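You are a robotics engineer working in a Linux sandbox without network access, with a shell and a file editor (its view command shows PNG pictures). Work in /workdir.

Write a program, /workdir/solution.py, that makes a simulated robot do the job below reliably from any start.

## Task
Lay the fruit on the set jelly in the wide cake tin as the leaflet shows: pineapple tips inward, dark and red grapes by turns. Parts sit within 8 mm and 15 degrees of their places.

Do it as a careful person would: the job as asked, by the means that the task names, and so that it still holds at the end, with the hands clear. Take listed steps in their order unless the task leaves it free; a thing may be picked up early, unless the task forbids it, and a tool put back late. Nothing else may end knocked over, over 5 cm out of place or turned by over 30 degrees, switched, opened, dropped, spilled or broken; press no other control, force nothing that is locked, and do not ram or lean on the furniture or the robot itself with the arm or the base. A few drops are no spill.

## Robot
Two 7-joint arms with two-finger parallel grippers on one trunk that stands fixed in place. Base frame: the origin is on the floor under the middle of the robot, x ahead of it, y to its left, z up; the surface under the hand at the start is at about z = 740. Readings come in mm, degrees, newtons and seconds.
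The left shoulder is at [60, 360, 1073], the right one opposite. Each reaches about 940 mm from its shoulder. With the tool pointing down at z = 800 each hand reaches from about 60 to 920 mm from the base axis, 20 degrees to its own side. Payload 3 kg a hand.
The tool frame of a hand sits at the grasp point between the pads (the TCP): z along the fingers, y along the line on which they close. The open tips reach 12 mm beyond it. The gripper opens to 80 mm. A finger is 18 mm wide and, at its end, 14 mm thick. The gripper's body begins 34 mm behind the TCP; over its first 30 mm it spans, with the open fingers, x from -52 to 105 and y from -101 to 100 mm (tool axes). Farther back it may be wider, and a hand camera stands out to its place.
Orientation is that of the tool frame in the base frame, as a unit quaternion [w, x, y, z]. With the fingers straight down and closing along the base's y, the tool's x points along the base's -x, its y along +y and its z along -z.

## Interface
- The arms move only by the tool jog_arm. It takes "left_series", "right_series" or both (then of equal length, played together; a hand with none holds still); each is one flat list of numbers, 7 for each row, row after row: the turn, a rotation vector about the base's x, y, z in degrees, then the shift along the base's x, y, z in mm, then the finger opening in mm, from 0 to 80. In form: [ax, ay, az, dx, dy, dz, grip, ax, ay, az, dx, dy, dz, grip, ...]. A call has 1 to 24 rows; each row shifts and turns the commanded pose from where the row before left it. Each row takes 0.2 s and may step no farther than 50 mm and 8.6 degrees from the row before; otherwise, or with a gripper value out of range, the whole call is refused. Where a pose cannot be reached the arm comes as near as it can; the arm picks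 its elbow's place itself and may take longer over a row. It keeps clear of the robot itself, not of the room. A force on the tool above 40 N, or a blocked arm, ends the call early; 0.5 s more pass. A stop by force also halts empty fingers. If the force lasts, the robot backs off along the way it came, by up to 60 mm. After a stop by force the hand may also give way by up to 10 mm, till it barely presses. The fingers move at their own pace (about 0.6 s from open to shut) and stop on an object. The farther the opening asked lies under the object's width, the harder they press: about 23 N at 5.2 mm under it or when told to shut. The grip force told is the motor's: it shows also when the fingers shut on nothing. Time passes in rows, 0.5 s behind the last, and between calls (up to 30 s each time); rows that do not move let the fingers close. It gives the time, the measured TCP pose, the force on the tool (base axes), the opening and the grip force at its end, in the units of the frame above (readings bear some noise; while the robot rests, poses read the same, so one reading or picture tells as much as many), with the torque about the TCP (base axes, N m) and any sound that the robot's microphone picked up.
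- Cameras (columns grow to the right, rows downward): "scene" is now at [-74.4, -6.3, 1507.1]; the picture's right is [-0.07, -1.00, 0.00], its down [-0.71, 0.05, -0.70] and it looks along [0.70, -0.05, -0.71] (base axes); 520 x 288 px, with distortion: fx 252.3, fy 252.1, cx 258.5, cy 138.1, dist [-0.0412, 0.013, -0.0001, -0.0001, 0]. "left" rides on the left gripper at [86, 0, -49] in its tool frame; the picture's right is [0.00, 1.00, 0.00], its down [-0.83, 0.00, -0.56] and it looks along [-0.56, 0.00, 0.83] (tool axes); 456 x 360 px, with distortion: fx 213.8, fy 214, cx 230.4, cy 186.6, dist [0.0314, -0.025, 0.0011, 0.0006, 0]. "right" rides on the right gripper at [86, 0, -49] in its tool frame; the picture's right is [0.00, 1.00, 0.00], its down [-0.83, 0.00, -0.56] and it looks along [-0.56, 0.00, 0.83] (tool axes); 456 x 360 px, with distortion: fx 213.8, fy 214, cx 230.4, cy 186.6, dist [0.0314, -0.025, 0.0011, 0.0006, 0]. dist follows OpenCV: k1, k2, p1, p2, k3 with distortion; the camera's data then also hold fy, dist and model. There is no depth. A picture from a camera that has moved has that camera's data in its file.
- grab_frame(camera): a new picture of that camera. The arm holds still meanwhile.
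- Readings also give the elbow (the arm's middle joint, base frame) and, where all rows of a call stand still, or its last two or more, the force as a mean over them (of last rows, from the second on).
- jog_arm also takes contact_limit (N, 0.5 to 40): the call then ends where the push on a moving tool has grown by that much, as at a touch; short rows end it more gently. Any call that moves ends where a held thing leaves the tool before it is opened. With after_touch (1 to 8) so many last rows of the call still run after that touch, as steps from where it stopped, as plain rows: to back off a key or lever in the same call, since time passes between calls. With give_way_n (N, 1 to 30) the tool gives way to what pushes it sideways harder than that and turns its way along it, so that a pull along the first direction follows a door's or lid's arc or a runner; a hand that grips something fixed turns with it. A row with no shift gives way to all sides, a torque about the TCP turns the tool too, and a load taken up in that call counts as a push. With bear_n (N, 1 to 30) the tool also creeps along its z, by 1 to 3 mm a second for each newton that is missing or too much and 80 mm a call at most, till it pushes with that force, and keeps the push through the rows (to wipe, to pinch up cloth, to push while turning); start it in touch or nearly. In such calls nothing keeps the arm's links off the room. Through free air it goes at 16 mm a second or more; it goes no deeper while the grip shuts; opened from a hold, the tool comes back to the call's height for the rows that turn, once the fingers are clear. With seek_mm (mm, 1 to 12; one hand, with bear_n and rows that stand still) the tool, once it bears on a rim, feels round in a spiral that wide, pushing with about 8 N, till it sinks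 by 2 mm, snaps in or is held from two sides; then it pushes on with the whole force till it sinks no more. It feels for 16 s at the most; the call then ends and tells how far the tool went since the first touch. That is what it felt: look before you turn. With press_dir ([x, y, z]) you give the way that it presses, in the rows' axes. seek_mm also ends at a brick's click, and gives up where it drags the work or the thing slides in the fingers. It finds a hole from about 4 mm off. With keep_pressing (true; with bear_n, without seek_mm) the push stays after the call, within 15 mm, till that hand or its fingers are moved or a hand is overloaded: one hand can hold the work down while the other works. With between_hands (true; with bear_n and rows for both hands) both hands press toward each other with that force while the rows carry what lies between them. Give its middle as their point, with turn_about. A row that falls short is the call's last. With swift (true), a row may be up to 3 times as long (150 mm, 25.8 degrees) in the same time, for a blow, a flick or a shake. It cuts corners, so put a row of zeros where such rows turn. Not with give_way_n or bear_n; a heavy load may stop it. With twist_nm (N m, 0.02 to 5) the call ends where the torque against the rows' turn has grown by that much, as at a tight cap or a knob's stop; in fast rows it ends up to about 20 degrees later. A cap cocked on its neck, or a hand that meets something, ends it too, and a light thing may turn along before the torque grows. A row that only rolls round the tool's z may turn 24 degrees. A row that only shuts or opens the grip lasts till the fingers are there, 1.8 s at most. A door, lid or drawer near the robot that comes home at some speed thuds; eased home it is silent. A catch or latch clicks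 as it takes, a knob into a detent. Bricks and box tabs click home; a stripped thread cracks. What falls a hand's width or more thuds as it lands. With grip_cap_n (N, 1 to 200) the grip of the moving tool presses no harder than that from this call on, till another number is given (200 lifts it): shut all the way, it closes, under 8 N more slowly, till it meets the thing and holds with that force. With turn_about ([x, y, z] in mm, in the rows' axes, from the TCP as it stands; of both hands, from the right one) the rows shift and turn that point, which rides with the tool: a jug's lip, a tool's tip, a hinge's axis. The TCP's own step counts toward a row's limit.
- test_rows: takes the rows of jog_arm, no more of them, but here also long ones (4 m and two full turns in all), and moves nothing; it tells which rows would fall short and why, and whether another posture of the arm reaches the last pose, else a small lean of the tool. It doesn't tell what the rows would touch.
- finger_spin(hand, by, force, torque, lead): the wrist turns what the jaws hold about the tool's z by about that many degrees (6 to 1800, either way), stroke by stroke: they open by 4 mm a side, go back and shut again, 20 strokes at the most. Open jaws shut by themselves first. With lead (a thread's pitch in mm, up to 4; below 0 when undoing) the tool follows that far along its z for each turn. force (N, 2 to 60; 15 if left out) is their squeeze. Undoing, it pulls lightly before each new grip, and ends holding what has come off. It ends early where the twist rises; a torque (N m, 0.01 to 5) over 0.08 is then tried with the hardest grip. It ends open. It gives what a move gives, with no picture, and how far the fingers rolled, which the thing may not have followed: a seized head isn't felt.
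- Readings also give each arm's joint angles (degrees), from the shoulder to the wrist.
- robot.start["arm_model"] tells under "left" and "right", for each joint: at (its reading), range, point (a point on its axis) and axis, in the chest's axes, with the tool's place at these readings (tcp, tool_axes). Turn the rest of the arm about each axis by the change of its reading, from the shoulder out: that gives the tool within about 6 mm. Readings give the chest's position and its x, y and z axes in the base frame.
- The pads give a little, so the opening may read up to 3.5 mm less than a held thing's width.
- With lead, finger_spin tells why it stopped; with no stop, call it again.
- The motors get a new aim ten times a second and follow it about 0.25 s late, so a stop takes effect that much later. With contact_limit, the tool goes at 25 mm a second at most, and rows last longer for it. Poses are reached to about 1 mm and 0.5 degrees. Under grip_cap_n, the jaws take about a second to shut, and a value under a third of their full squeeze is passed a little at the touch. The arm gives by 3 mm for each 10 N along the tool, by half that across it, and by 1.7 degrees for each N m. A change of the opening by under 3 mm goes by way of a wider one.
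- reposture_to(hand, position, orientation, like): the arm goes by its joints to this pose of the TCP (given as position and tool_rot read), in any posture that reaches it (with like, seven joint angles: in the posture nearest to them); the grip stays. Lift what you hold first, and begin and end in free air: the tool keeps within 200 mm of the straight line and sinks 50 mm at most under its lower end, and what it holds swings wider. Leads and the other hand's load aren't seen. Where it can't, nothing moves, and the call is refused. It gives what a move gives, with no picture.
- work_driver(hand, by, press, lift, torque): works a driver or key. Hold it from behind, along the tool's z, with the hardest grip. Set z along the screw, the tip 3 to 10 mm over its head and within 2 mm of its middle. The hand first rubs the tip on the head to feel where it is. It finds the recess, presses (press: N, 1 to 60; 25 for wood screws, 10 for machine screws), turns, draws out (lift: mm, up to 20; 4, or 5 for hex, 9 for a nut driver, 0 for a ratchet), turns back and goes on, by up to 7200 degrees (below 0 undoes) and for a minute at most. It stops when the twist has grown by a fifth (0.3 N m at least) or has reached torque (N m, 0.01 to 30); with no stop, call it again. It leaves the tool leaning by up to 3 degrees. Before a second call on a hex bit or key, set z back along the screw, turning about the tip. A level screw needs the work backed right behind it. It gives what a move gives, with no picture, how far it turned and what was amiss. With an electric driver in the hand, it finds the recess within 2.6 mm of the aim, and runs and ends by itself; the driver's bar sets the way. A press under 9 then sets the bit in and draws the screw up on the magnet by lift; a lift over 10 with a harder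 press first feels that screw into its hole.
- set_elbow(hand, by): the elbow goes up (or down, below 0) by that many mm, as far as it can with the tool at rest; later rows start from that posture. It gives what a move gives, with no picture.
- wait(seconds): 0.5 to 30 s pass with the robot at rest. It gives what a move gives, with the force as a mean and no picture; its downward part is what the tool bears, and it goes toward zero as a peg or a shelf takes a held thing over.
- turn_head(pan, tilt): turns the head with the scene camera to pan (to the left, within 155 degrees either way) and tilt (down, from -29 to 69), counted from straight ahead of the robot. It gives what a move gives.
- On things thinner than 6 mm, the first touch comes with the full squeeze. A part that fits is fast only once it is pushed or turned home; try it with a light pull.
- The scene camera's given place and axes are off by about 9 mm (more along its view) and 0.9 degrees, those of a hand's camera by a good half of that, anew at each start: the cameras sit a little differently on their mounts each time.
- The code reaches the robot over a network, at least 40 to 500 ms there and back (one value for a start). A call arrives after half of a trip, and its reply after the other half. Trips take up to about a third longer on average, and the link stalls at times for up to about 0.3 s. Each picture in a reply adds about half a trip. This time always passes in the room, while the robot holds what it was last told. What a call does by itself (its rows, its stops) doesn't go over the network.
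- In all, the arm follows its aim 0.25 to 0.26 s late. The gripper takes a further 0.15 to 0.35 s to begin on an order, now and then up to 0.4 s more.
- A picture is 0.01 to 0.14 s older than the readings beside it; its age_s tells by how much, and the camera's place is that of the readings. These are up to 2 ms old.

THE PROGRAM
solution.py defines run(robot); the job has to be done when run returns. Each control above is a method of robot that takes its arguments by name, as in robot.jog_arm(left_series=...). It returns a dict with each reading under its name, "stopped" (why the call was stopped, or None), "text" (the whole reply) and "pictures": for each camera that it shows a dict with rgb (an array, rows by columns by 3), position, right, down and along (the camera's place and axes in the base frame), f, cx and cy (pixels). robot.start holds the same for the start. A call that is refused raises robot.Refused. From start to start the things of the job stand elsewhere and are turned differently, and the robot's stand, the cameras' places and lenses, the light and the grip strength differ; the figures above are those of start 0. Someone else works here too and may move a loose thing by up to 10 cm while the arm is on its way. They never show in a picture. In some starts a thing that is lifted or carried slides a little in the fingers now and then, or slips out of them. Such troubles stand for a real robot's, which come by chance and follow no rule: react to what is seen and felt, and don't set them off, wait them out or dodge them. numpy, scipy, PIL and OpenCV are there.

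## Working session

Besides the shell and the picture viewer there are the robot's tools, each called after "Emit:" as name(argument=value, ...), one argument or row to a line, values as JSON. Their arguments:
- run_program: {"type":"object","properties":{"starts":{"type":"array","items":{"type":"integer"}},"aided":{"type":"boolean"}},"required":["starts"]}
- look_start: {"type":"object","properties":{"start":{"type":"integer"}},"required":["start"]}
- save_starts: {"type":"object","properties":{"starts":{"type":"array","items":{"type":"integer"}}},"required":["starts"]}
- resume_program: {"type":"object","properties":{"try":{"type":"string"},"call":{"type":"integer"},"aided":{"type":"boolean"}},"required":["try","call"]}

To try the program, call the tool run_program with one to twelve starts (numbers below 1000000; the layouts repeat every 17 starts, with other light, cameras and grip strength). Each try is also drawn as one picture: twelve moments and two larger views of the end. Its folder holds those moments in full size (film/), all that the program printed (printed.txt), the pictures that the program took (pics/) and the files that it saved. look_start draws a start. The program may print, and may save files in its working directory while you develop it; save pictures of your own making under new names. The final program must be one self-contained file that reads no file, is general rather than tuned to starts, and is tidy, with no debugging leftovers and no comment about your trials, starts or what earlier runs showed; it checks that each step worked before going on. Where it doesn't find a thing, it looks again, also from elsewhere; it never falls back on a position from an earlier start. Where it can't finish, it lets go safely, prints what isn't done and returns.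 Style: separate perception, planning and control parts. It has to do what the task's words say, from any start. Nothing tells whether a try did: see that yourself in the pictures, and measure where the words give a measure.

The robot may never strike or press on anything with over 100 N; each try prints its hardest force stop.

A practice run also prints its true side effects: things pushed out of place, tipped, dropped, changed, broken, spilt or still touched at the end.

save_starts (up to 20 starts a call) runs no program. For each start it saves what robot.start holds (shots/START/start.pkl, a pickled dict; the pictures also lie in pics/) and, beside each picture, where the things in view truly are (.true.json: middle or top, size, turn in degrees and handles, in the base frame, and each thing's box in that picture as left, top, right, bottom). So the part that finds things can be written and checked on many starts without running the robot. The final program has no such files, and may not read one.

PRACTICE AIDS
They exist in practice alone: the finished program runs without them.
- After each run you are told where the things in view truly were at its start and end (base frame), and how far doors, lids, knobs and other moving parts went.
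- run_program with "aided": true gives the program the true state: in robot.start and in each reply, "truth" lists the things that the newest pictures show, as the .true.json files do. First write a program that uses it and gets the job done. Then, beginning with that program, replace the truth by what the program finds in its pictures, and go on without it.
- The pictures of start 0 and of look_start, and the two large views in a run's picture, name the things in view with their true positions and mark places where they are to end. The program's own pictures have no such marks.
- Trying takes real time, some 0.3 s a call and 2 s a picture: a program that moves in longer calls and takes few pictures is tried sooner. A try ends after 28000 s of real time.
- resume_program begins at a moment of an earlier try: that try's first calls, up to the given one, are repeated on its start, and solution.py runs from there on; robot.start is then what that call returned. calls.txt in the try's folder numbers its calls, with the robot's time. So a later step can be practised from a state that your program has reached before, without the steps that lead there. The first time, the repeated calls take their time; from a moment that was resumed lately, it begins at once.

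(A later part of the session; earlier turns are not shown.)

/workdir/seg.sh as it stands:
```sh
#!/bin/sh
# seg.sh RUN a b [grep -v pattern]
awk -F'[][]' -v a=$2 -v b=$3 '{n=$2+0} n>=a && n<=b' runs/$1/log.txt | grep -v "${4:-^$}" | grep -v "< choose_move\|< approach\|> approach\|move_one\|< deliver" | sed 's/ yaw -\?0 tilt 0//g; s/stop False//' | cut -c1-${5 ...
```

Emit:
run_program(
  starts=[103,105,108,110,112,113,114,116,117,119,121,124],
  aided=true,
)

```text
start 103: the program ran to its end; ended at 908 s after 503 calls; force stops 0; side effects: none; picture: runs/026_start103/film.png
truly, at the start (base frame, mm): wide cake tin middle [635.0, 150.0, 759.0], turned -90.0 degrees; pineapple wedge middle [561.0, 596.0, 747.0], turned -124.0 degrees; kiwi round middle [452.0, 3.0, 746.0], turned -47.0 degrees; pineapple wedge middle [431.0, 480.0, 747.0], turned -141.0 degrees; kiwi round middle [670.0, -320.0, 746.0], turned 42.0 degrees; pineapple wedge middle [776.0, 356.0, 751.0], turned 166.0 degrees; kiwi round middle [762.0, -24.0, 750.0], turned 50.0 degrees; pineapple wedge middle [439.0, 340.0, 747.0], turned -92.0 degrees; kiwi round middle [642.0, -101.0, 750.0], turned 156.0 degrees; pineapple wedge middle [686.0, 602.0, 747.0], turned 88.0 degrees; kiwi round middle [774.0, -171.0, 750.0], turned -154.0 degrees; pineapple wedge middle [730.0, 422.0, 751.0], turned 18.0 degrees; kiwi round middle [498.0, -133.0, 746.0], turned 80.0 degrees; dark grape half middle [673.0, 506.0, 752.0], turned 64.0 degrees; red grape half middle [572.0, -36.0, 752.0], turned 104.0 degrees; dark grape half middle [550.0, 395.0, 752.0], turned 59.0 degrees
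truly, at the end (base frame, mm): wide cake tin middle [635.0, 150.0, 759.0], turned -90.0 degrees; pineapple wedge middle [598.0, 85.0, 763.0], turned -122.0 degrees; kiwi round middle [572.0, 115.0, 762.0], turned -46.0 degrees; pineapple wedge middle [558.0, 150.0, 763.0], turned 178.0 degrees; kiwi round middle [698.0, 117.0, 762.0], turned 102.0 degrees; pineapple wedge middle [674.0, 85.0, 763.0], turned -60.0 degrees; kiwi round middle [696.0, 185.0, 762.0], turned -10.0 degrees; pineapple wedge middle [597.0, 218.0, 763.0], turned 120.0 degrees; kiwi round middle [634.0, 79.0, 762.0], turned 165.0 degrees; pineapple wedge middle [673.0, 217.0, 763.0], turned 61.0 degrees; kiwi round middle [634.0, 222.0, 762.0], turned 47.0 degrees; pineapple wedge middle [710.0, 151.0, 763.0], turned -1.0 degrees; kiwi round middle [572.0, 187.0, 762.0], turned 111.0 degrees; dark grape half middle [572.0, 187.0, 776.0], turned 64.0 degrees; red grape half middle [697.0, 112.0, 776.0], turned 73.0 degrees; dark grape half middle [635.0, 78.0, 776.0], turned 59.0 degrees
Looking again: the fingers did not get the strawberry.
The fruit lies in the tin as the leaflet shows.
calls 501 time 908 cpu 79

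start 105: the program ran to its end; ended at 780 s after 468 calls; force stops 0; side effects: none; picture: runs/026_start105/film.png
truly, at the start (base frame, mm): wide cake tin middle [650.0, 310.0, 759.0], turned -92.0 degrees; pineapple wedge middle [656.0, 741.0, 747.0], turned -30.0 degrees; kiwi round middle [558.0, -1.0, 750.0], turned -57.0 degrees; pineapple wedge middle [547.0, 771.0, 747.0], turned 30.0 degrees; kiwi round middle [430.0, 19.0, 746.0], turned 102.0 degrees; pineapple wedge middle [365.0, 470.0, 747.0], turned -150.0 degrees; kiwi round middle [758.0, -51.0, 750.0], turned -111.0 degrees; pineapple wedge middle [478.0, 355.0, 747.0], turned -126.0 degrees; kiwi round middle [607.0, -114.0, 746.0], turned 1.0 degrees; pineapple wedge middle [619.0, 647.0, 751.0], turned 95.0 degrees; kiwi round middle [764.0, 79.0, 750.0], turned -1.0 degrees; pineapple wedge middle [620.0, 566.0, 751.0], turned -8.0 degrees; kiwi round middle [667.0, 112.0, 750.0], turned -139.0 degrees; dark grape half middle [868.0, 583.0, 748.0], turned 21.0 degrees; red grape half middle [484.0, 91.0, 748.0], turned -37.0 degrees; dark grape half middle [721.0, 736.0, 748.0], turned -68.0 degrees
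truly, at the end (base frame, mm): wide cake tin middle [650.0, 310.0, 759.0], turned -92.0 degrees; pineapple wedge middle [727.0, 309.0, 763.0], turned -1.0 degrees; kiwi round middle [647.0, 237.0, 762.0], turned -47.0 degrees; pineapple wedge middle [688.0, 376.0, 763.0], turned 60.0 degrees; kiwi round middle [648.0, 380.0, 762.0], turned 72.0 degrees; pineapple wedge middle [576.0, 313.0, 763.0], turned -179.0 degrees; kiwi round middle [712.0, 275.0, 762.0], turned 148.0 degrees; pineapple wedge middle [612.0, 245.0, 763.0], turned -119.0 degrees; kiwi round middle [588.0, 274.0, 762.0], turned 11.0 degrees; pineapple wedge middle [612.0, 377.0, 763.0], turned 118.0 degrees; kiwi round middle [715.0, 345.0, 762.0], turned -52.0 degrees; pineapple wedge middle [687.0, 246.0, 763.0], turned -59.0 degrees; kiwi round middle [588.0, 344.0, 762.0], turned -128.0 degrees; dark grape half middle [652.0, 239.0, 776.0], turned -81.0 degrees; red grape half middle [650.0, 382.0, 776.0], turned -27.0 degrees; dark grape half middle [713.0, 346.0, 776.0], turned -49.0 degrees
Looking again: the pineapple wedge does not show as expected.
Looking again: the pineapple wedge does not show as expected.
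The fruit lies in the tin as the leaflet shows.
calls 466 time 780 cpu 72

start 108: the program ran to its end; ended at 918 s after 528 calls; force stops 0; side effects: none; picture: runs/026_start108/film.png
truly, at the start (base frame, mm): wide cake tin middle [604.0, 57.0, 759.0], turned -90.0 degrees; pineapple wedge middle [671.0, 470.0, 747.0], turned 11.0 degrees; kiwi round middle [723.0, -386.0, 746.0], turned -69.0 degrees; pineapple wedge middle [458.0, 311.0, 747.0], turned -52.0 degrees; kiwi round middle [768.0, -304.0, 750.0], turned 58.0 degrees; pineapple wedge middle [776.0, 239.0, 751.0], turned 51.0 degrees; kiwi round middle [445.0, -95.0, 746.0], turned 82.0 degrees; pineapple wedge middle [546.0, 484.0, 747.0], turned 2.0 degrees; kiwi round middle [756.0, -124.0, 750.0], turned -18.0 degrees; pineapple wedge middle [912.0, 299.0, 747.0], turned -86.0 degrees; kiwi round middle [611.0, -145.0, 750.0], turned 66.0 degrees; pineapple wedge middle [799.0, 446.0, 747.0], turned 135.0 degrees; kiwi round middle [608.0, -227.0, 750.0], turned -33.0 degrees; dark grape half middle [603.0, 257.0, 752.0], turned 175.0 degrees; red grape half middle [497.0, -174.0, 748.0], turned 140.0 degrees; red grape half middle [559.0, -284.0, 752.0], turned -54.0 degrees
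truly, at the end (base frame, mm): wide cake tin middle [605.0, 58.0, 759.0], turned -90.0 degrees; pineapple wedge middle [642.0, 121.0, 763.0], turned 58.0 degrees; kiwi round middle [605.0, -14.0, 762.0], turned -68.0 degrees; pineapple wedge middle [642.0, -5.0, 763.0], turned -58.0 degrees; kiwi round middle [543.0, 24.0, 762.0], turned 39.0 degrees; pineapple wedge middle [568.0, -5.0, 763.0], turned -121.0 degrees; kiwi round middle [607.0, 130.0, 762.0], turned 93.0 degrees; pineapple wedge middle [679.0, 58.0, 763.0], turned 2.0 degrees; kiwi round middle [542.0, 95.0, 762.0], turned 82.0 degrees; pineapple wedge middle [531.0, 58.0, 763.0], turned 179.0 degrees; kiwi round middle [668.0, 22.0, 762.0], turned 67.0 degrees; pineapple wedge middle [566.0, 124.0, 763.0], turned 118.0 degrees; kiwi round middle [668.0, 93.0, 762.0], turned -103.0 degrees; dark grape half middle [542.0, 93.0, 776.0], turned -124.0 degrees; red grape half middle [604.0, 130.0, 776.0], turned 142.0 degrees; dark grape half middle [667.0, 95.0, 776.0], turned -108.0 degrees
Looking again: the fingers did not get the pineapple wedge.
The fruit lies in the tin as the leaflet shows.
calls 526 time 918 cpu 89

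start 110: the program ran to its end; ended at 819 s after 475 calls; force stops 0; side effects: none; picture: runs/026_start110/film.png
truly, at the start (base frame, mm): wide cake tin middle [659.0, 84.0, 759.0], turned -90.0 degrees; pineapple wedge middle [478.0, 222.0, 747.0], turned -15.0 degrees; kiwi round middle [648.0, -106.0, 750.0], turned -21.0 degrees; pineapple wedge middle [618.0, 446.0, 751.0], turned -138.0 degrees; kiwi round middle [664.0, -222.0, 750.0], turned 34.0 degrees; pineapple wedge middle [592.0, 510.0, 747.0], turned 85.0 degrees; kiwi round middle [760.0, -101.0, 750.0], turned -78.0 degrees; pineapple wedge middle [576.0, 356.0, 751.0], turned 164.0 degrees; kiwi round middle [439.0, -63.0, 746.0], turned -46.0 degrees; pineapple wedge middle [448.0, 439.0, 747.0], turned 162.0 degrees; kiwi round middle [651.0, -414.0, 746.0], turned -73.0 degrees; pineapple wedge middle [857.0, 505.0, 747.0], turned -179.0 degrees; kiwi round middle [919.0, -171.0, 746.0], turned -145.0 degrees; dark grape half middle [670.0, 337.0, 752.0], turned 106.0 degrees; red grape half middle [748.0, -230.0, 752.0], turned -124.0 degrees; dark grape half middle [721.0, 442.0, 752.0], turned -58.0 degrees
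truly, at the end (base frame, mm): wide cake tin middle [659.0, 83.0, 759.0], turned -90.0 degrees; pineapple wedge middle [733.0, 82.0, 763.0], turned 0.0 degrees; kiwi round middle [596.0, 48.0, 762.0], turned -21.0 degrees; pineapple wedge middle [624.0, 17.0, 763.0], turned -121.0 degrees; kiwi round middle [722.0, 47.0, 762.0], turned 65.0 degrees; pineapple wedge middle [698.0, 149.0, 763.0], turned 64.0 degrees; kiwi round middle [662.0, 10.0, 762.0], turned -109.0 degrees; pineapple wedge middle [582.0, 82.0, 763.0], turned 179.0 degrees; kiwi round middle [657.0, 155.0, 762.0], turned -35.0 degrees; pineapple wedge middle [621.0, 150.0, 763.0], turned 121.0 degrees; kiwi round middle [598.0, 120.0, 762.0], turned -42.0 degrees; pineapple wedge middle [696.0, 19.0, 763.0], turned -60.0 degrees; kiwi round middle [721.0, 121.0, 762.0], turned 143.0 degrees; dark grape half middle [720.0, 120.0, 776.0], turned 57.0 degrees; red grape half middle [720.0, 48.0, 776.0], turned -74.0 degrees; dark grape half middle [659.0, 12.0, 776.0], turned -119.0 degrees
Looking again: the fingers did not get the pineapple wedge.
The fruit lies in the tin as the leaflet shows.
calls 473 time 819 cpu 79

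start 112: the program ran to its end; ended at 832 s after 486 calls; force stops 0; side effects: none; picture: runs/026_start112/film.png
truly, at the start (base frame, mm): wide cake tin middle [647.0, 191.0, 759.0], turned -92.0 degrees; pineapple wedge middle [751.0, 431.0, 751.0], turned 49.0 degrees; kiwi round middle [437.0, 7.0, 746.0], turned 150.0 degrees; pineapple wedge middle [504.0, 377.0, 747.0], turned 123.0 degrees; kiwi round middle [430.0, -158.0, 746.0], turned 177.0 degrees; pineapple wedge middle [447.0, 339.0, 747.0], turned 73.0 degrees; kiwi round middle [546.0, -220.0, 746.0], turned 91.0 degrees; pineapple wedge middle [656.0, 485.0, 751.0], turned 67.0 degrees; kiwi round middle [595.0, -23.0, 750.0], turned -168.0 degrees; pineapple wedge middle [691.0, 650.0, 747.0], turned 38.0 degrees; kiwi round middle [662.0, -80.0, 750.0], turned 14.0 degrees; kiwi round middle [822.0, -92.0, 746.0], turned -10.0 degrees; dark grape half middle [561.0, 482.0, 752.0], turned 82.0 degrees; red grape half middle [724.0, 19.0, 752.0], turned -60.0 degrees; dark grape half middle [867.0, 595.0, 748.0], turned 94.0 degrees; red grape half middle [743.0, -128.0, 752.0], turned 128.0 degrees
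truly, at the end (base frame, mm): wide cake tin middle [646.0, 190.0, 759.0], turned -92.0 degrees; pineapple wedge middle [685.0, 125.0, 763.0], turned -60.0 degrees; kiwi round middle [584.0, 225.0, 762.0], turned -150.0 degrees; pineapple wedge middle [571.0, 190.0, 763.0], turned 180.0 degrees; kiwi round middle [646.0, 261.0, 762.0], turned -153.0 degrees; pineapple wedge middle [724.0, 190.0, 763.0], turned -1.0 degrees; kiwi round middle [711.0, 224.0, 762.0], turned -179.0 degrees; pineapple wedge middle [611.0, 253.0, 763.0], turned 120.0 degrees; kiwi round middle [645.0, 118.0, 762.0], turned 132.0 degrees; pineapple wedge middle [684.0, 254.0, 763.0], turned 61.0 degrees; kiwi round middle [711.0, 155.0, 762.0], turned 43.0 degrees; pineapple wedge middle [610.0, 126.0, 763.0], turned -119.0 degrees; kiwi round middle [584.0, 154.0, 762.0], turned -50.0 degrees; dark grape half middle [647.0, 118.0, 776.0], turned 83.0 degrees; red grape half middle [584.0, 154.0, 776.0], turned -50.0 degrees; dark grape half middle [584.0, 225.0, 776.0], turned 95.0 degrees
Looking again: the strawberry does not show as expected.
Looking again: the fingers met something on their way down.
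The fruit lies in the tin as the leaflet shows.
calls 484 time 832 cpu 86

start 113: the program ran to its end; ended at 821 s after 481 calls; force stops 0; side effects: none; picture: runs/026_start113/film.png
truly, at the start (base frame, mm): wide cake tin middle [650.0, 101.0, 759.0], turned 93.0 degrees; pineapple wedge middle [595.0, 290.0, 751.0], turned 44.0 degrees; kiwi round middle [802.0, -320.0, 746.0], turned 77.0 degrees; pineapple wedge middle [376.0, 343.0, 747.0], turned 128.0 degrees; kiwi round middle [461.0, -206.0, 746.0], turned 32.0 degrees; pineapple wedge middle [761.0, 276.0, 751.0], turned 16.0 degrees; kiwi round middle [480.0, -86.0, 746.0], turned -53.0 degrees; pineapple wedge middle [534.0, 506.0, 747.0], turned 33.0 degrees; kiwi round middle [613.0, -88.0, 750.0], turned 62.0 degrees; pineapple wedge middle [452.0, 381.0, 747.0], turned -59.0 degrees; kiwi round middle [712.0, -124.0, 750.0], turned -152.0 degrees; pineapple wedge middle [820.0, 514.0, 747.0], turned 47.0 degrees; kiwi round middle [769.0, -249.0, 750.0], turned 5.0 degrees; dark grape half middle [726.0, 529.0, 748.0], turned -14.0 degrees; red grape half middle [438.0, -2.0, 748.0], turned -50.0 degrees; dark grape half middle [638.0, 379.0, 752.0], turned 87.0 degrees
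truly, at the end (base frame, mm): wide cake tin middle [650.0, 101.0, 759.0], turned 93.0 degrees; pineapple wedge middle [725.0, 101.0, 763.0], turned -1.0 degrees; kiwi round middle [713.0, 64.0, 762.0], turned 157.0 degrees; pineapple wedge middle [612.0, 164.0, 763.0], turned 120.0 degrees; kiwi round middle [648.0, 172.0, 762.0], turned 22.0 degrees; pineapple wedge middle [575.0, 100.0, 763.0], turned 179.0 degrees; kiwi round middle [586.0, 135.0, 762.0], turned -52.0 degrees; pineapple wedge middle [615.0, 35.0, 763.0], turned -120.0 degrees; kiwi round middle [589.0, 64.0, 762.0], turned 72.0 degrees; pineapple wedge middle [687.0, 36.0, 763.0], turned -61.0 degrees; kiwi round middle [650.0, 29.0, 762.0], turned -153.0 degrees; pineapple wedge middle [690.0, 166.0, 763.0], turned 60.0 degrees; kiwi round middle [713.0, 135.0, 762.0], turned -64.0 degrees; dark grape half middle [713.0, 136.0, 776.0], turned 56.0 degrees; red grape half middle [649.0, 171.0, 776.0], turned -21.0 degrees; dark grape half middle [589.0, 138.0, 776.0], turned 137.0 degrees
Looking again: the strawberry does not show as expected.
The fruit lies in the tin as the leaflet shows.
calls 479 time 821 cpu 71

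start 114: the program ran to its end; ended at 966 s after 523 calls; force stops 0; side effects: none; picture: runs/026_start114/film.png
truly, at the start (base frame, mm): wide cake tin middle [655.0, 194.0, 759.0], turned -93.0 degrees; pineapple wedge middle [676.0, 413.0, 751.0], turned -173.0 degrees; kiwi round middle [632.0, -122.0, 750.0], turned 42.0 degrees; pineapple wedge middle [869.0, 535.0, 747.0], turned -53.0 degrees; kiwi round middle [554.0, -152.0, 750.0], turned -83.0 degrees; pineapple wedge middle [504.0, 469.0, 747.0], turned -102.0 degrees; kiwi round middle [755.0, -78.0, 750.0], turned -153.0 degrees; pineapple wedge middle [739.0, 406.0, 751.0], turned 81.0 degrees; kiwi round middle [852.0, -76.0, 746.0], turned 89.0 degrees; pineapple wedge middle [495.0, 611.0, 747.0], turned 45.0 degrees; kiwi round middle [448.0, -127.0, 746.0], turned 92.0 degrees; pineapple wedge middle [621.0, 639.0, 747.0], turned -45.0 degrees; kiwi round middle [779.0, -259.0, 746.0], turned -128.0 degrees; dark grape half middle [405.0, 329.0, 748.0], turned -15.0 degrees; red grape half middle [726.0, -156.0, 752.0], turned 175.0 degrees; dark grape half middle [751.0, 474.0, 752.0], turned -107.0 degrees
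truly, at the end (base frame, mm): wide cake tin middle [655.0, 194.0, 759.0], turned -93.0 degrees; pineapple wedge middle [581.0, 193.0, 763.0], turned 180.0 degrees; kiwi round middle [656.0, 122.0, 762.0], turned 12.0 degrees; pineapple wedge middle [617.0, 128.0, 763.0], turned -118.0 degrees; kiwi round middle [719.0, 229.0, 762.0], turned -160.0 degrees; pineapple wedge middle [730.0, 195.0, 763.0], turned -2.0 degrees; kiwi round middle [593.0, 157.0, 762.0], turned 146.0 degrees; pineapple wedge middle [619.0, 259.0, 763.0], turned 119.0 degrees; kiwi round middle [656.0, 265.0, 762.0], turned 89.0 degrees; pineapple wedge middle [693.0, 259.0, 763.0], turned 60.0 degrees; kiwi round middle [718.0, 157.0, 762.0], turned 143.0 degrees; pineapple wedge middle [693.0, 129.0, 763.0], turned -62.0 degrees; kiwi round middle [593.0, 229.0, 762.0], turned -8.0 degrees; dark grape half middle [657.0, 121.0, 776.0], turned -15.0 degrees; red grape half middle [594.0, 158.0, 776.0], turned -165.0 degrees; dark grape half middle [593.0, 229.0, 776.0], turned -57.0 degrees
Looking again: the pineapple wedge does not show as expected.
Looking again: the pineapple wedge does not show as expected.
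Looking again: the kiwi round has slipped out.
Looking again: the kiwi round has slipped out.
The fruit lies in the tin as the leaflet shows.
calls 521 time 966 cpu 81

start 116: the program ran to its end; ended at 821 s after 481 calls; force stops 0; side effects: none; picture: runs/026_start116/film.png
truly, at the start (base frame, mm): wide cake tin middle [600.0, 153.0, 759.0], turned -89.0 degrees; pineapple wedge middle [427.0, 381.0, 747.0], turned -111.0 degrees; kiwi round middle [587.0, -60.0, 750.0], turned -178.0 degrees; pineapple wedge middle [410.0, 448.0, 747.0], turned -92.0 degrees; kiwi round middle [488.0, -27.0, 746.0], turned 92.0 degrees; pineapple wedge middle [878.0, 575.0, 747.0], turned -89.0 degrees; kiwi round middle [868.0, -176.0, 746.0], turned -31.0 degrees; pineapple wedge middle [849.0, 444.0, 747.0], turned 33.0 degrees; kiwi round middle [650.0, -47.0, 750.0], turned -92.0 degrees; pineapple wedge middle [460.0, 512.0, 747.0], turned -146.0 degrees; kiwi round middle [727.0, -127.0, 750.0], turned -3.0 degrees; pineapple wedge middle [773.0, 426.0, 751.0], turned -180.0 degrees; kiwi round middle [642.0, -147.0, 750.0], turned -69.0 degrees; dark grape half middle [552.0, 377.0, 752.0], turned -106.0 degrees; red grape half middle [534.0, -199.0, 752.0], turned 108.0 degrees; dark grape half middle [866.0, 382.0, 748.0], turned -22.0 degrees
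truly, at the end (base frame, mm): wide cake tin middle [600.0, 153.0, 759.0], turned -89.0 degrees; pineapple wedge middle [523.0, 152.0, 763.0], turned -180.0 degrees; kiwi round middle [600.0, 225.0, 762.0], turned -178.0 degrees; pineapple wedge middle [561.0, 88.0, 763.0], turned -122.0 degrees; kiwi round middle [538.0, 119.0, 762.0], turned 42.0 degrees; pineapple wedge middle [675.0, 151.0, 763.0], turned -1.0 degrees; kiwi round middle [664.0, 191.0, 762.0], turned 59.0 degrees; pineapple wedge middle [639.0, 219.0, 763.0], turned 61.0 degrees; kiwi round middle [599.0, 81.0, 762.0], turned -122.0 degrees; pineapple wedge middle [638.0, 89.0, 763.0], turned -59.0 degrees; kiwi round middle [663.0, 119.0, 762.0], turned 56.0 degrees; pineapple wedge middle [563.0, 220.0, 763.0], turned 121.0 degrees; kiwi round middle [536.0, 189.0, 762.0], turned -69.0 degrees; dark grape half middle [602.0, 82.0, 776.0], turned -106.0 degrees; red grape half middle [601.0, 222.0, 776.0], turned 108.0 degrees; dark grape half middle [662.0, 189.0, 776.0], turned -22.0 degrees
Looking again: it is not sure how the dark grape half lies.
The fruit lies in the tin as the leaflet shows.
calls 479 time 821 cpu 79

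start 117: the program ran to its end; ended at 984 s after 516 calls; force stops 0; side effects: none; picture: runs/026_start117/film.png
truly, at the start (base frame, mm): wide cake tin middle [660.0, 210.0, 759.0], turned -89.0 degrees; pineapple wedge middle [764.0, 539.0, 751.0], turned 67.0 degrees; kiwi round middle [690.0, -233.0, 746.0], turned 96.0 degrees; pineapple wedge middle [657.0, 483.0, 751.0], turned 80.0 degrees; kiwi round middle [497.0, -174.0, 746.0], turned -138.0 degrees; pineapple wedge middle [537.0, 633.0, 747.0], turned 121.0 degrees; kiwi round middle [418.0, 69.0, 746.0], turned 168.0 degrees; pineapple wedge middle [914.0, 529.0, 747.0], turned -144.0 degrees; kiwi round middle [739.0, -72.0, 750.0], turned -49.0 degrees; pineapple wedge middle [437.0, 378.0, 747.0], turned -6.0 degrees; kiwi round middle [620.0, -252.0, 746.0], turned -22.0 degrees; pineapple wedge middle [449.0, 261.0, 747.0], turned 174.0 degrees; kiwi round middle [591.0, -81.0, 750.0], turned 10.0 degrees; dark grape half middle [710.0, 475.0, 752.0], turned -10.0 degrees; red grape half middle [814.0, -112.0, 748.0], turned -70.0 degrees; dark grape half middle [788.0, 616.0, 748.0], turned -10.0 degrees
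truly, at the end (base frame, mm): wide cake tin middle [660.0, 210.0, 759.0], turned -89.0 degrees; pineapple wedge middle [697.0, 140.0, 763.0], turned -62.0 degrees; kiwi round middle [598.0, 173.0, 762.0], turned 36.0 degrees; pineapple wedge middle [699.0, 274.0, 763.0], turned 60.0 degrees; kiwi round middle [724.0, 174.0, 762.0], turned -140.0 degrees; pineapple wedge middle [622.0, 277.0, 763.0], turned 120.0 degrees; kiwi round middle [660.0, 137.0, 762.0], turned 139.0 degrees; pineapple wedge middle [621.0, 146.0, 763.0], turned -119.0 degrees; kiwi round middle [661.0, 281.0, 762.0], turned -77.0 degrees; pineapple wedge middle [736.0, 210.0, 763.0], turned 0.0 degrees; kiwi round middle [723.0, 244.0, 762.0], turned 158.0 degrees; pineapple wedge middle [587.0, 209.0, 763.0], turned -179.0 degrees; kiwi round middle [597.0, 247.0, 762.0], turned 40.0 degrees; dark grape half middle [659.0, 137.0, 776.0], turned -9.0 degrees; red grape half middle [597.0, 173.0, 776.0], turned -111.0 degrees; dark grape half middle [722.0, 244.0, 776.0], turned 50.0 degrees
Looking again: the strawberry does not show as expected.
Looking again: the pineapple wedge does not show as expected.
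Looking again: the pineapple wedge has slipped out.
Looking again: the kiwi round has slipped out.
The fruit lies in the tin as the leaflet shows.
calls 514 time 984 cpu 78

start 119: the program ran to its end; ended at 738 s after 451 calls; force stops 0; side effects: none; picture: runs/026_start119/film.png
truly, at the start (base frame, mm): wide cake tin middle [636.0, 98.0, 759.0], turned -6.0 degrees; pineapple wedge middle [750.0, 385.0, 751.0], turned -155.0 degrees; kiwi round middle [720.0, -311.0, 746.0], turned -96.0 degrees; pineapple wedge middle [675.0, 350.0, 751.0], turned -84.0 degrees; kiwi round middle [838.0, -361.0, 746.0], turned 66.0 degrees; pineapple wedge middle [837.0, 376.0, 751.0], turned 42.0 degrees; kiwi round middle [628.0, -345.0, 746.0], turned -127.0 degrees; pineapple wedge middle [523.0, 287.0, 747.0], turned 87.0 degrees; kiwi round middle [825.0, -5.0, 746.0], turned 113.0 degrees; pineapple wedge middle [819.0, 117.0, 747.0], turned -96.0 degrees; kiwi round middle [666.0, -181.0, 750.0], turned -72.0 degrees; pineapple wedge middle [762.0, 533.0, 747.0], turned 23.0 degrees; kiwi round middle [586.0, -212.0, 746.0], turned -131.0 degrees; dark grape half middle [576.0, 313.0, 748.0], turned 6.0 degrees; red grape half middle [838.0, -232.0, 752.0], turned -1.0 degrees; dark grape half middle [880.0, 279.0, 752.0], turned 65.0 degrees
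truly, at the end (base frame, mm): wide cake tin middle [636.0, 98.0, 759.0], turned -6.0 degrees; pineapple wedge middle [561.0, 96.0, 763.0], turned 180.0 degrees; kiwi round middle [573.0, 65.0, 762.0], turned -77.0 degrees; pineapple wedge middle [674.0, 32.0, 763.0], turned -59.0 degrees; kiwi round middle [634.0, 170.0, 762.0], turned 127.0 degrees; pineapple wedge middle [600.0, 35.0, 763.0], turned -121.0 degrees; kiwi round middle [573.0, 135.0, 762.0], turned -97.0 degrees; pineapple wedge middle [674.0, 163.0, 763.0], turned 59.0 degrees; kiwi round middle [700.0, 135.0, 762.0], turned -157.0 degrees; pineapple wedge middle [600.0, 164.0, 763.0], turned 120.0 degrees; kiwi round middle [700.0, 63.0, 762.0], turned -42.0 degrees; pineapple wedge middle [712.0, 99.0, 763.0], turned 0.0 degrees; kiwi round middle [635.0, 28.0, 762.0], turned -141.0 degrees; dark grape half middle [634.0, 27.0, 776.0], turned 6.0 degrees; red grape half middle [637.0, 170.0, 776.0], turned 29.0 degrees; dark grape half middle [698.0, 136.0, 776.0], turned 65.0 degrees
Looking again: the pineapple wedge does not show as expected.
The fruit lies in the tin as the leaflet shows.
calls 449 time 738 cpu 75

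start 121: the program ran to its end; ended at 732 s after 438 calls; force stops 0; side effects: none; picture: runs/026_start121/film.png
truly, at the start (base frame, mm): wide cake tin middle [652.0, 103.0, 759.0], turned -87.0 degrees; pineapple wedge middle [606.0, 536.0, 747.0], turned -41.0 degrees; kiwi round middle [564.0, -227.0, 750.0], turned 26.0 degrees; pineapple wedge middle [446.0, 362.0, 747.0], turned 52.0 degrees; kiwi round middle [436.0, -79.0, 746.0], turned -70.0 degrees; pineapple wedge middle [632.0, 352.0, 751.0], turned 35.0 degrees; kiwi round middle [660.0, -165.0, 750.0], turned 4.0 degrees; pineapple wedge middle [589.0, 419.0, 751.0], turned -90.0 degrees; kiwi round middle [603.0, -92.0, 750.0], turned 25.0 degrees; pineapple wedge middle [450.0, 430.0, 747.0], turned 137.0 degrees; kiwi round middle [634.0, -338.0, 746.0], turned 148.0 degrees; pineapple wedge middle [621.0, 289.0, 751.0], turned 127.0 degrees; kiwi round middle [868.0, -184.0, 746.0], turned 67.0 degrees; dark grape half middle [461.0, 162.0, 748.0], turned 21.0 degrees; red grape half middle [620.0, -228.0, 752.0], turned -21.0 degrees; dark grape half middle [909.0, 381.0, 748.0], turned -87.0 degrees
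truly, at the end (base frame, mm): wide cake tin middle [653.0, 103.0, 759.0], turned -86.0 degrees; pineapple wedge middle [613.0, 37.0, 763.0], turned -120.0 degrees; kiwi round middle [714.0, 68.0, 762.0], turned 56.0 degrees; pineapple wedge middle [727.0, 102.0, 763.0], turned 1.0 degrees; kiwi round middle [651.0, 175.0, 762.0], turned -61.0 degrees; pineapple wedge middle [689.0, 168.0, 763.0], turned 58.0 degrees; kiwi round middle [590.0, 67.0, 762.0], turned 64.0 degrees; pineapple wedge middle [691.0, 38.0, 763.0], turned -60.0 degrees; kiwi round middle [652.0, 32.0, 762.0], turned -15.0 degrees; pineapple wedge middle [615.0, 168.0, 763.0], turned 119.0 degrees; kiwi round middle [591.0, 142.0, 762.0], turned -151.0 degrees; pineapple wedge middle [579.0, 102.0, 763.0], turned 179.0 degrees; kiwi round middle [715.0, 138.0, 762.0], turned 146.0 degrees; dark grape half middle [592.0, 140.0, 776.0], turned 82.0 degrees; red grape half middle [590.0, 66.0, 776.0], turned -71.0 degrees; dark grape half middle [714.0, 139.0, 776.0], turned 130.0 degrees
The fruit lies in the tin as the leaflet shows.
calls 436 time 732 cpu 76

start 124: the program ran to its end; ended at 1114 s after 620 calls; force stops 0; side effects: none; picture: runs/026_start124/film.png
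truly, at the start (base frame, mm): wide cake tin middle [664.0, 205.0, 759.0], turned -87.0 degrees; pineapple wedge middle [746.0, 455.0, 751.0], turned 48.0 degrees; kiwi round middle [646.0, -66.0, 750.0], turned -93.0 degrees; pineapple wedge middle [656.0, 500.0, 751.0], turned -29.0 degrees; kiwi round middle [552.0, -155.0, 750.0], turned 141.0 degrees; pineapple wedge middle [466.0, 451.0, 747.0], turned -173.0 degrees; kiwi round middle [626.0, -284.0, 746.0], turned 124.0 degrees; pineapple wedge middle [678.0, 412.0, 751.0], turned -8.0 degrees; kiwi round middle [709.0, 20.0, 750.0], turned -20.0 degrees; pineapple wedge middle [593.0, 522.0, 751.0], turned 117.0 degrees; kiwi round middle [428.0, -118.0, 746.0], turned 92.0 degrees; pineapple wedge middle [894.0, 499.0, 747.0], turned -15.0 degrees; kiwi round middle [838.0, -92.0, 746.0], turned -52.0 degrees; dark grape half middle [665.0, 638.0, 748.0], turned -74.0 degrees; red grape half middle [656.0, -212.0, 748.0], turned -6.0 degrees; dark grape half middle [475.0, 619.0, 748.0], turned 153.0 degrees
truly, at the end (base frame, mm): wide cake tin middle [665.0, 205.0, 759.0], turned -87.0 degrees; pineapple wedge middle [627.0, 140.0, 763.0], turned -120.0 degrees; kiwi round middle [666.0, 278.0, 762.0], turned -123.0 degrees; pineapple wedge middle [704.0, 139.0, 763.0], turned -62.0 degrees; kiwi round middle [727.0, 239.0, 762.0], turned 81.0 degrees; pineapple wedge middle [591.0, 205.0, 763.0], turned -180.0 degrees; kiwi round middle [603.0, 169.0, 762.0], turned 57.0 degrees; pineapple wedge middle [705.0, 271.0, 763.0], turned 63.0 degrees; kiwi round middle [727.0, 170.0, 762.0], turned -20.0 degrees; pineapple wedge middle [740.0, 206.0, 763.0], turned 1.0 degrees; kiwi round middle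 [666.0, 133.0, 762.0], turned 83.0 degrees; pineapple wedge middle [626.0, 270.0, 763.0], turned 120.0 degrees; kiwi round middle [604.0, 242.0, 762.0], turned -33.0 degrees; dark grape half middle [664.0, 134.0, 776.0], turned -134.0 degrees; red grape half middle [728.0, 168.0, 776.0], turned -76.0 degrees; dark grape half middle [602.0, 242.0, 776.0], turned 155.0 degrees
Looking again: the pineapple wedge does not show as expected.
Looking again: the pineapple wedge has slipped out.
Looking again: the pineapple wedge does not show as expected.
Looking again: the pineapple wedge has slipped out.
Looking again: the pineapple wedge does not show as expected.
Looking again: the kiwi round has slipped out.
Looking again: the red grape half does not show as expected.
The fruit lies in the tin as the leaflet shows.
calls 618 time 1114 cpu 87
```

```bash
cd /workdir && python3 check.py 026 | grep -v "does not show\|left the tool" | sed 's/hull0:-1.0.0//' | cut -c1-150; python3 finalerr.py 026; ./seg.sh 026_start112 60 120 | grep -A3 -B3 "STOP.*touch" | grep -B3 -A1 "met something" | cut -c1-150; grep -n "LAID pine\|> take" runs/026_start117/log.txt | grep "LAID.*-60)" | cut -c1-150
```

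```text
026_start103   pine6:3.1/2 kiwi6:3.1/0 dark2:1.2/0 red 1:2.0/0 tinyaw -90 pat -90 | laid 23 studies 1 inspect 6 stopovers 4
     79 take the fingers did not get the strawberry
026_start105   pine6:3.2/2 kiwi6:3.2/0 dark2:2.2/0 red 1:0.0/0 tinyaw -92 pat -90 | laid 21 studies 2 inspect 6 stopovers 1
026_start108   pine6:2.0/2 kiwi6:2.0/0 dark2:1.2/0 red 1:1.0/0 tinyaw -90 pat -90 | laid 23 studies 2 inspect 7 stopovers 1
     166 take the fingers did not get the pineapple wedge
026_start110   pine6:2.7/4 kiwi6:3.2/0 dark2:1.7/0 red 1:1.7/0 tinyaw -90 pat -90 | laid 21 studies 1 inspect 6 stopovers 2
     166 take the fingers did not get the pineapple wedge
026_start112   pine6:3.2/1 kiwi6:3.3/0 dark2:1.1/0 red 1:0.4/0 tinyaw -92 pat -90 | laid 21 studies 3 inspect 6 stopovers 2
     169 take the fingers met something on their way down
026_start113   pine6:2.7/1 kiwi6:2.6/0 dark2:1.7/0 red 1:2.2/0 tinyaw 93 pat -90 | laid 22 studies 2 inspect 6 stopovers 1
026_start114   pine6:1.5/2 kiwi6:1.9/0 dark2:2.2/0 red 1:1.4/0 tinyaw -93 pat -90 | laid 21 studies 4 inspect 6 stopovers 2
     277 take the kiwi round has slipped out
     362 take the kiwi round has slipped out
026_start116   pine6:2.2/2 kiwi6:2.6/0 dark2:2.2/0 red 1:3.2/0 tinyaw -89 pat -90 | laid 20 studies 1 inspect 7 stopovers 1
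     371 deliver it is not sure how the dark grape half lies
026_start117   pine6:5.1/2 kiwi6:2.1/0 dark2:2.0/0 red 1:1.2/0 tinyaw -89 pat -90 | laid 19 studies 5 inspect 7 stopovers 1
     204 deliver the pineapple wedge has slipped out
     338 take the kiwi round has slipped out
026_start119   pine6:2.5/1 kiwi6:3.1/0 dark2:2.2/0 red 1:1.0/0 tinyaw -6 pat -90 | laid 20 studies 1 inspect 6 stopovers 0
026_start121   pine6:2.7/2 kiwi6:3.0/0 dark2:1.7/0 red 1:1.2/0 tinyaw -86 pat -90 | laid 20 studies 0 inspect 6 stopovers 1
026_start124   pine6:2.7/3 kiwi6:2.0/0 dark2:1.4/0 red 1:1.2/0 tinyaw -87 pat -90 | laid 22 studies 8 inspect 7 stopovers 1
     180 deliver the pineapple wedge has slipped out
     233 set_down the pineapple wedge has slipped out
     353 deliver the kiwi round has slipped out
tin meas err n 12 [0.8 1.1 1.2] 
pine meas err n 72 [0.8 1.3 1.8] | est misfit [1.6 2.6 3.8 4.5] | true [1.5 2.7 3.7 5.1]
kiwi meas err n 72 [0.5 0.9 1.2] | est misfit [1.3 2.5 3.3 3.5] | true [1.4 2.8 3.2 3.3]
dark meas err n 24 [0.5 0.8 0.9] | est misfit [1.3 2.2 3.9 4.5] | true [1.3 2.2 2.2 2.2]
red meas err n 12 [0.4 0.7 0.7] | est misfit [1.4 2.4 3.3 3.6] | true [1.2 2.2 3.1 3.2]
stra est [1.2 1.5 3.5]
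```

```bash
cd /workdir && ./seg.sh 026_start112 167 182 " jog .*w \(79\|80\)" 140 | head -12; echo; for r in 103:79 108:166 110:166; do n=${r#*:}; ./seg.sh 026_start${r%:*} $((n-3)) $((n+12)) " jog .*w \(79\|80\)" 130 | grep "take\|TRUTH" | head -4; done; echo; ./seg.sh 026_start117 200 240 " jog " 130 | grep -v "confirm\|> \|TRUTH" | head -14
```

```text
[ 167   275.0] > take Grip(left pineapple[757.9, 435.8, 751.7] yaw 50 tilt 0 s0.56 P[757.9, 435.8, 760.1] y-40 l10 b0 open 49.0 )
[ 168   277.4]    jog left 3 [758.1, 435.9, 830.3] w 49.7 F [0.1, -0.4, -0.1] 
[ 169   281.0]    jog left 6 [758.4, 435.2, 771.7] w 49.7 F [0.2, 0.1, 0.6] STOP stopped in row 3 (left hand): touch
[ 169   281.0] ! take the fingers met something on their way down
[ 170   282.4]    jog left 4 [758.0, 435.5, 829.9] w 49.7 F [-0.9, 0.7, -1.0] 
[ 170   282.4] > study [758.4, 435.2, 771.7]
[ 179   294.7] REVIEW 3 [758.4, 435.2, 752.2] tin Footing([647.3, 190.4] 0.0 s0.27) cpu 3.3
[ 179   294.7]       pineapple[751.5, 431.2, 751.7] yaw 49 tilt 0 s0.55
[ 182   303.6]    jog left 20 [751.8, 431.4, 830.6] w 53.4 F [0.7, 0.8, 0.3] 

[  76   145.8] > take Grip(left strawberry[885.7, 478.2, 759.3] s0.90 P[885.7, 478.2, 757.1] y-170 l20 b0 open 51.0 )
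[  79   157.0] ! take the fingers did not get the strawberry
[  84   162.2]    TRUTH hulled strawberry (939.0, 481.0, 759.0) -87.0 0
[ 163   283.8] > take Grip(left pineapple[799.3, 446.3, 747.5] yaw 136 tilt 0 s0.91 P[799.3, 446.3, 755.8] y46 l10 b0 open 54.0 )
[ 166   295.8] ! take the fingers did not get the pineapple wedge
[ 171   301.3]    TRUTH pineapple wedge (879.0, 470.0, 747.0) 136.0 0
[ 171   301.3]    TRUTH steel fruit tray (659.0, 315.0, 745.0) -90.0 0
[ 164   281.4] > take Grip(left pineapple[856.8, 504.7, 747.5] yaw -178 tilt 0 s0.86 P[856.8, 504.7, 756.1] y2 l-12 b0 open 45.0 )
[ 166   290.5] ! take the fingers did not get the pineapple wedge
[ 171   296.7]    TRUTH pineapple wedge (910.0, 515.0, 747.0) 180.0 0

[ 204   385.9] ! deliver the pineapple wedge has slipped out
[ 214   402.3] REVIEW 3 [698.2, 144.8, 764.0] tin Footing([659.6, 209.4] 0.0 s0.30) cpu 1.7
[ 214   402.3]       strawberry[660.2, 209.4, 775.0] s0.96
[ 214   402.3]       pineapple[735.2, 210.0, 763.5] yaw 1 tilt 0 s0.89
[ 214   402.3]       pineapple[697.5, 139.7, 763.5] yaw -61 tilt 0 s0.85
[ 223   417.6] < find_tin [View, View, View]
[ 223   417.6] REVIEW 3 [659.6, 209.4, 756.0] tin Footing([659.6, 209.4] 0.0 s0.30) cpu 0.2
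[ 223   417.6]       strawberry[660.3, 209.4, 775.0] s0.96
[ 223   417.6]       pineapple[735.0, 209.9, 763.5] yaw 1 tilt 0 s0.86
[ 223   417.6]       pineapple[587.3, 208.5, 763.5] yaw -178 tilt 0 s0.77
[ 223   417.6]       pineapple[699.3, 272.9, 763.5] yaw 60 tilt 0 s0.84
[ 223   417.6]       pineapple[622.0, 275.6, 763.5] yaw 120 tilt 0 s0.82
[ 223   417.6]       pineapple[697.5, 139.6, 763.5] yaw -62 tilt 0 s0.87
[ 238   456.6] < set_down pineapple[630.0, 449.9, 751.5] yaw -120 tilt 0 s0.00
```

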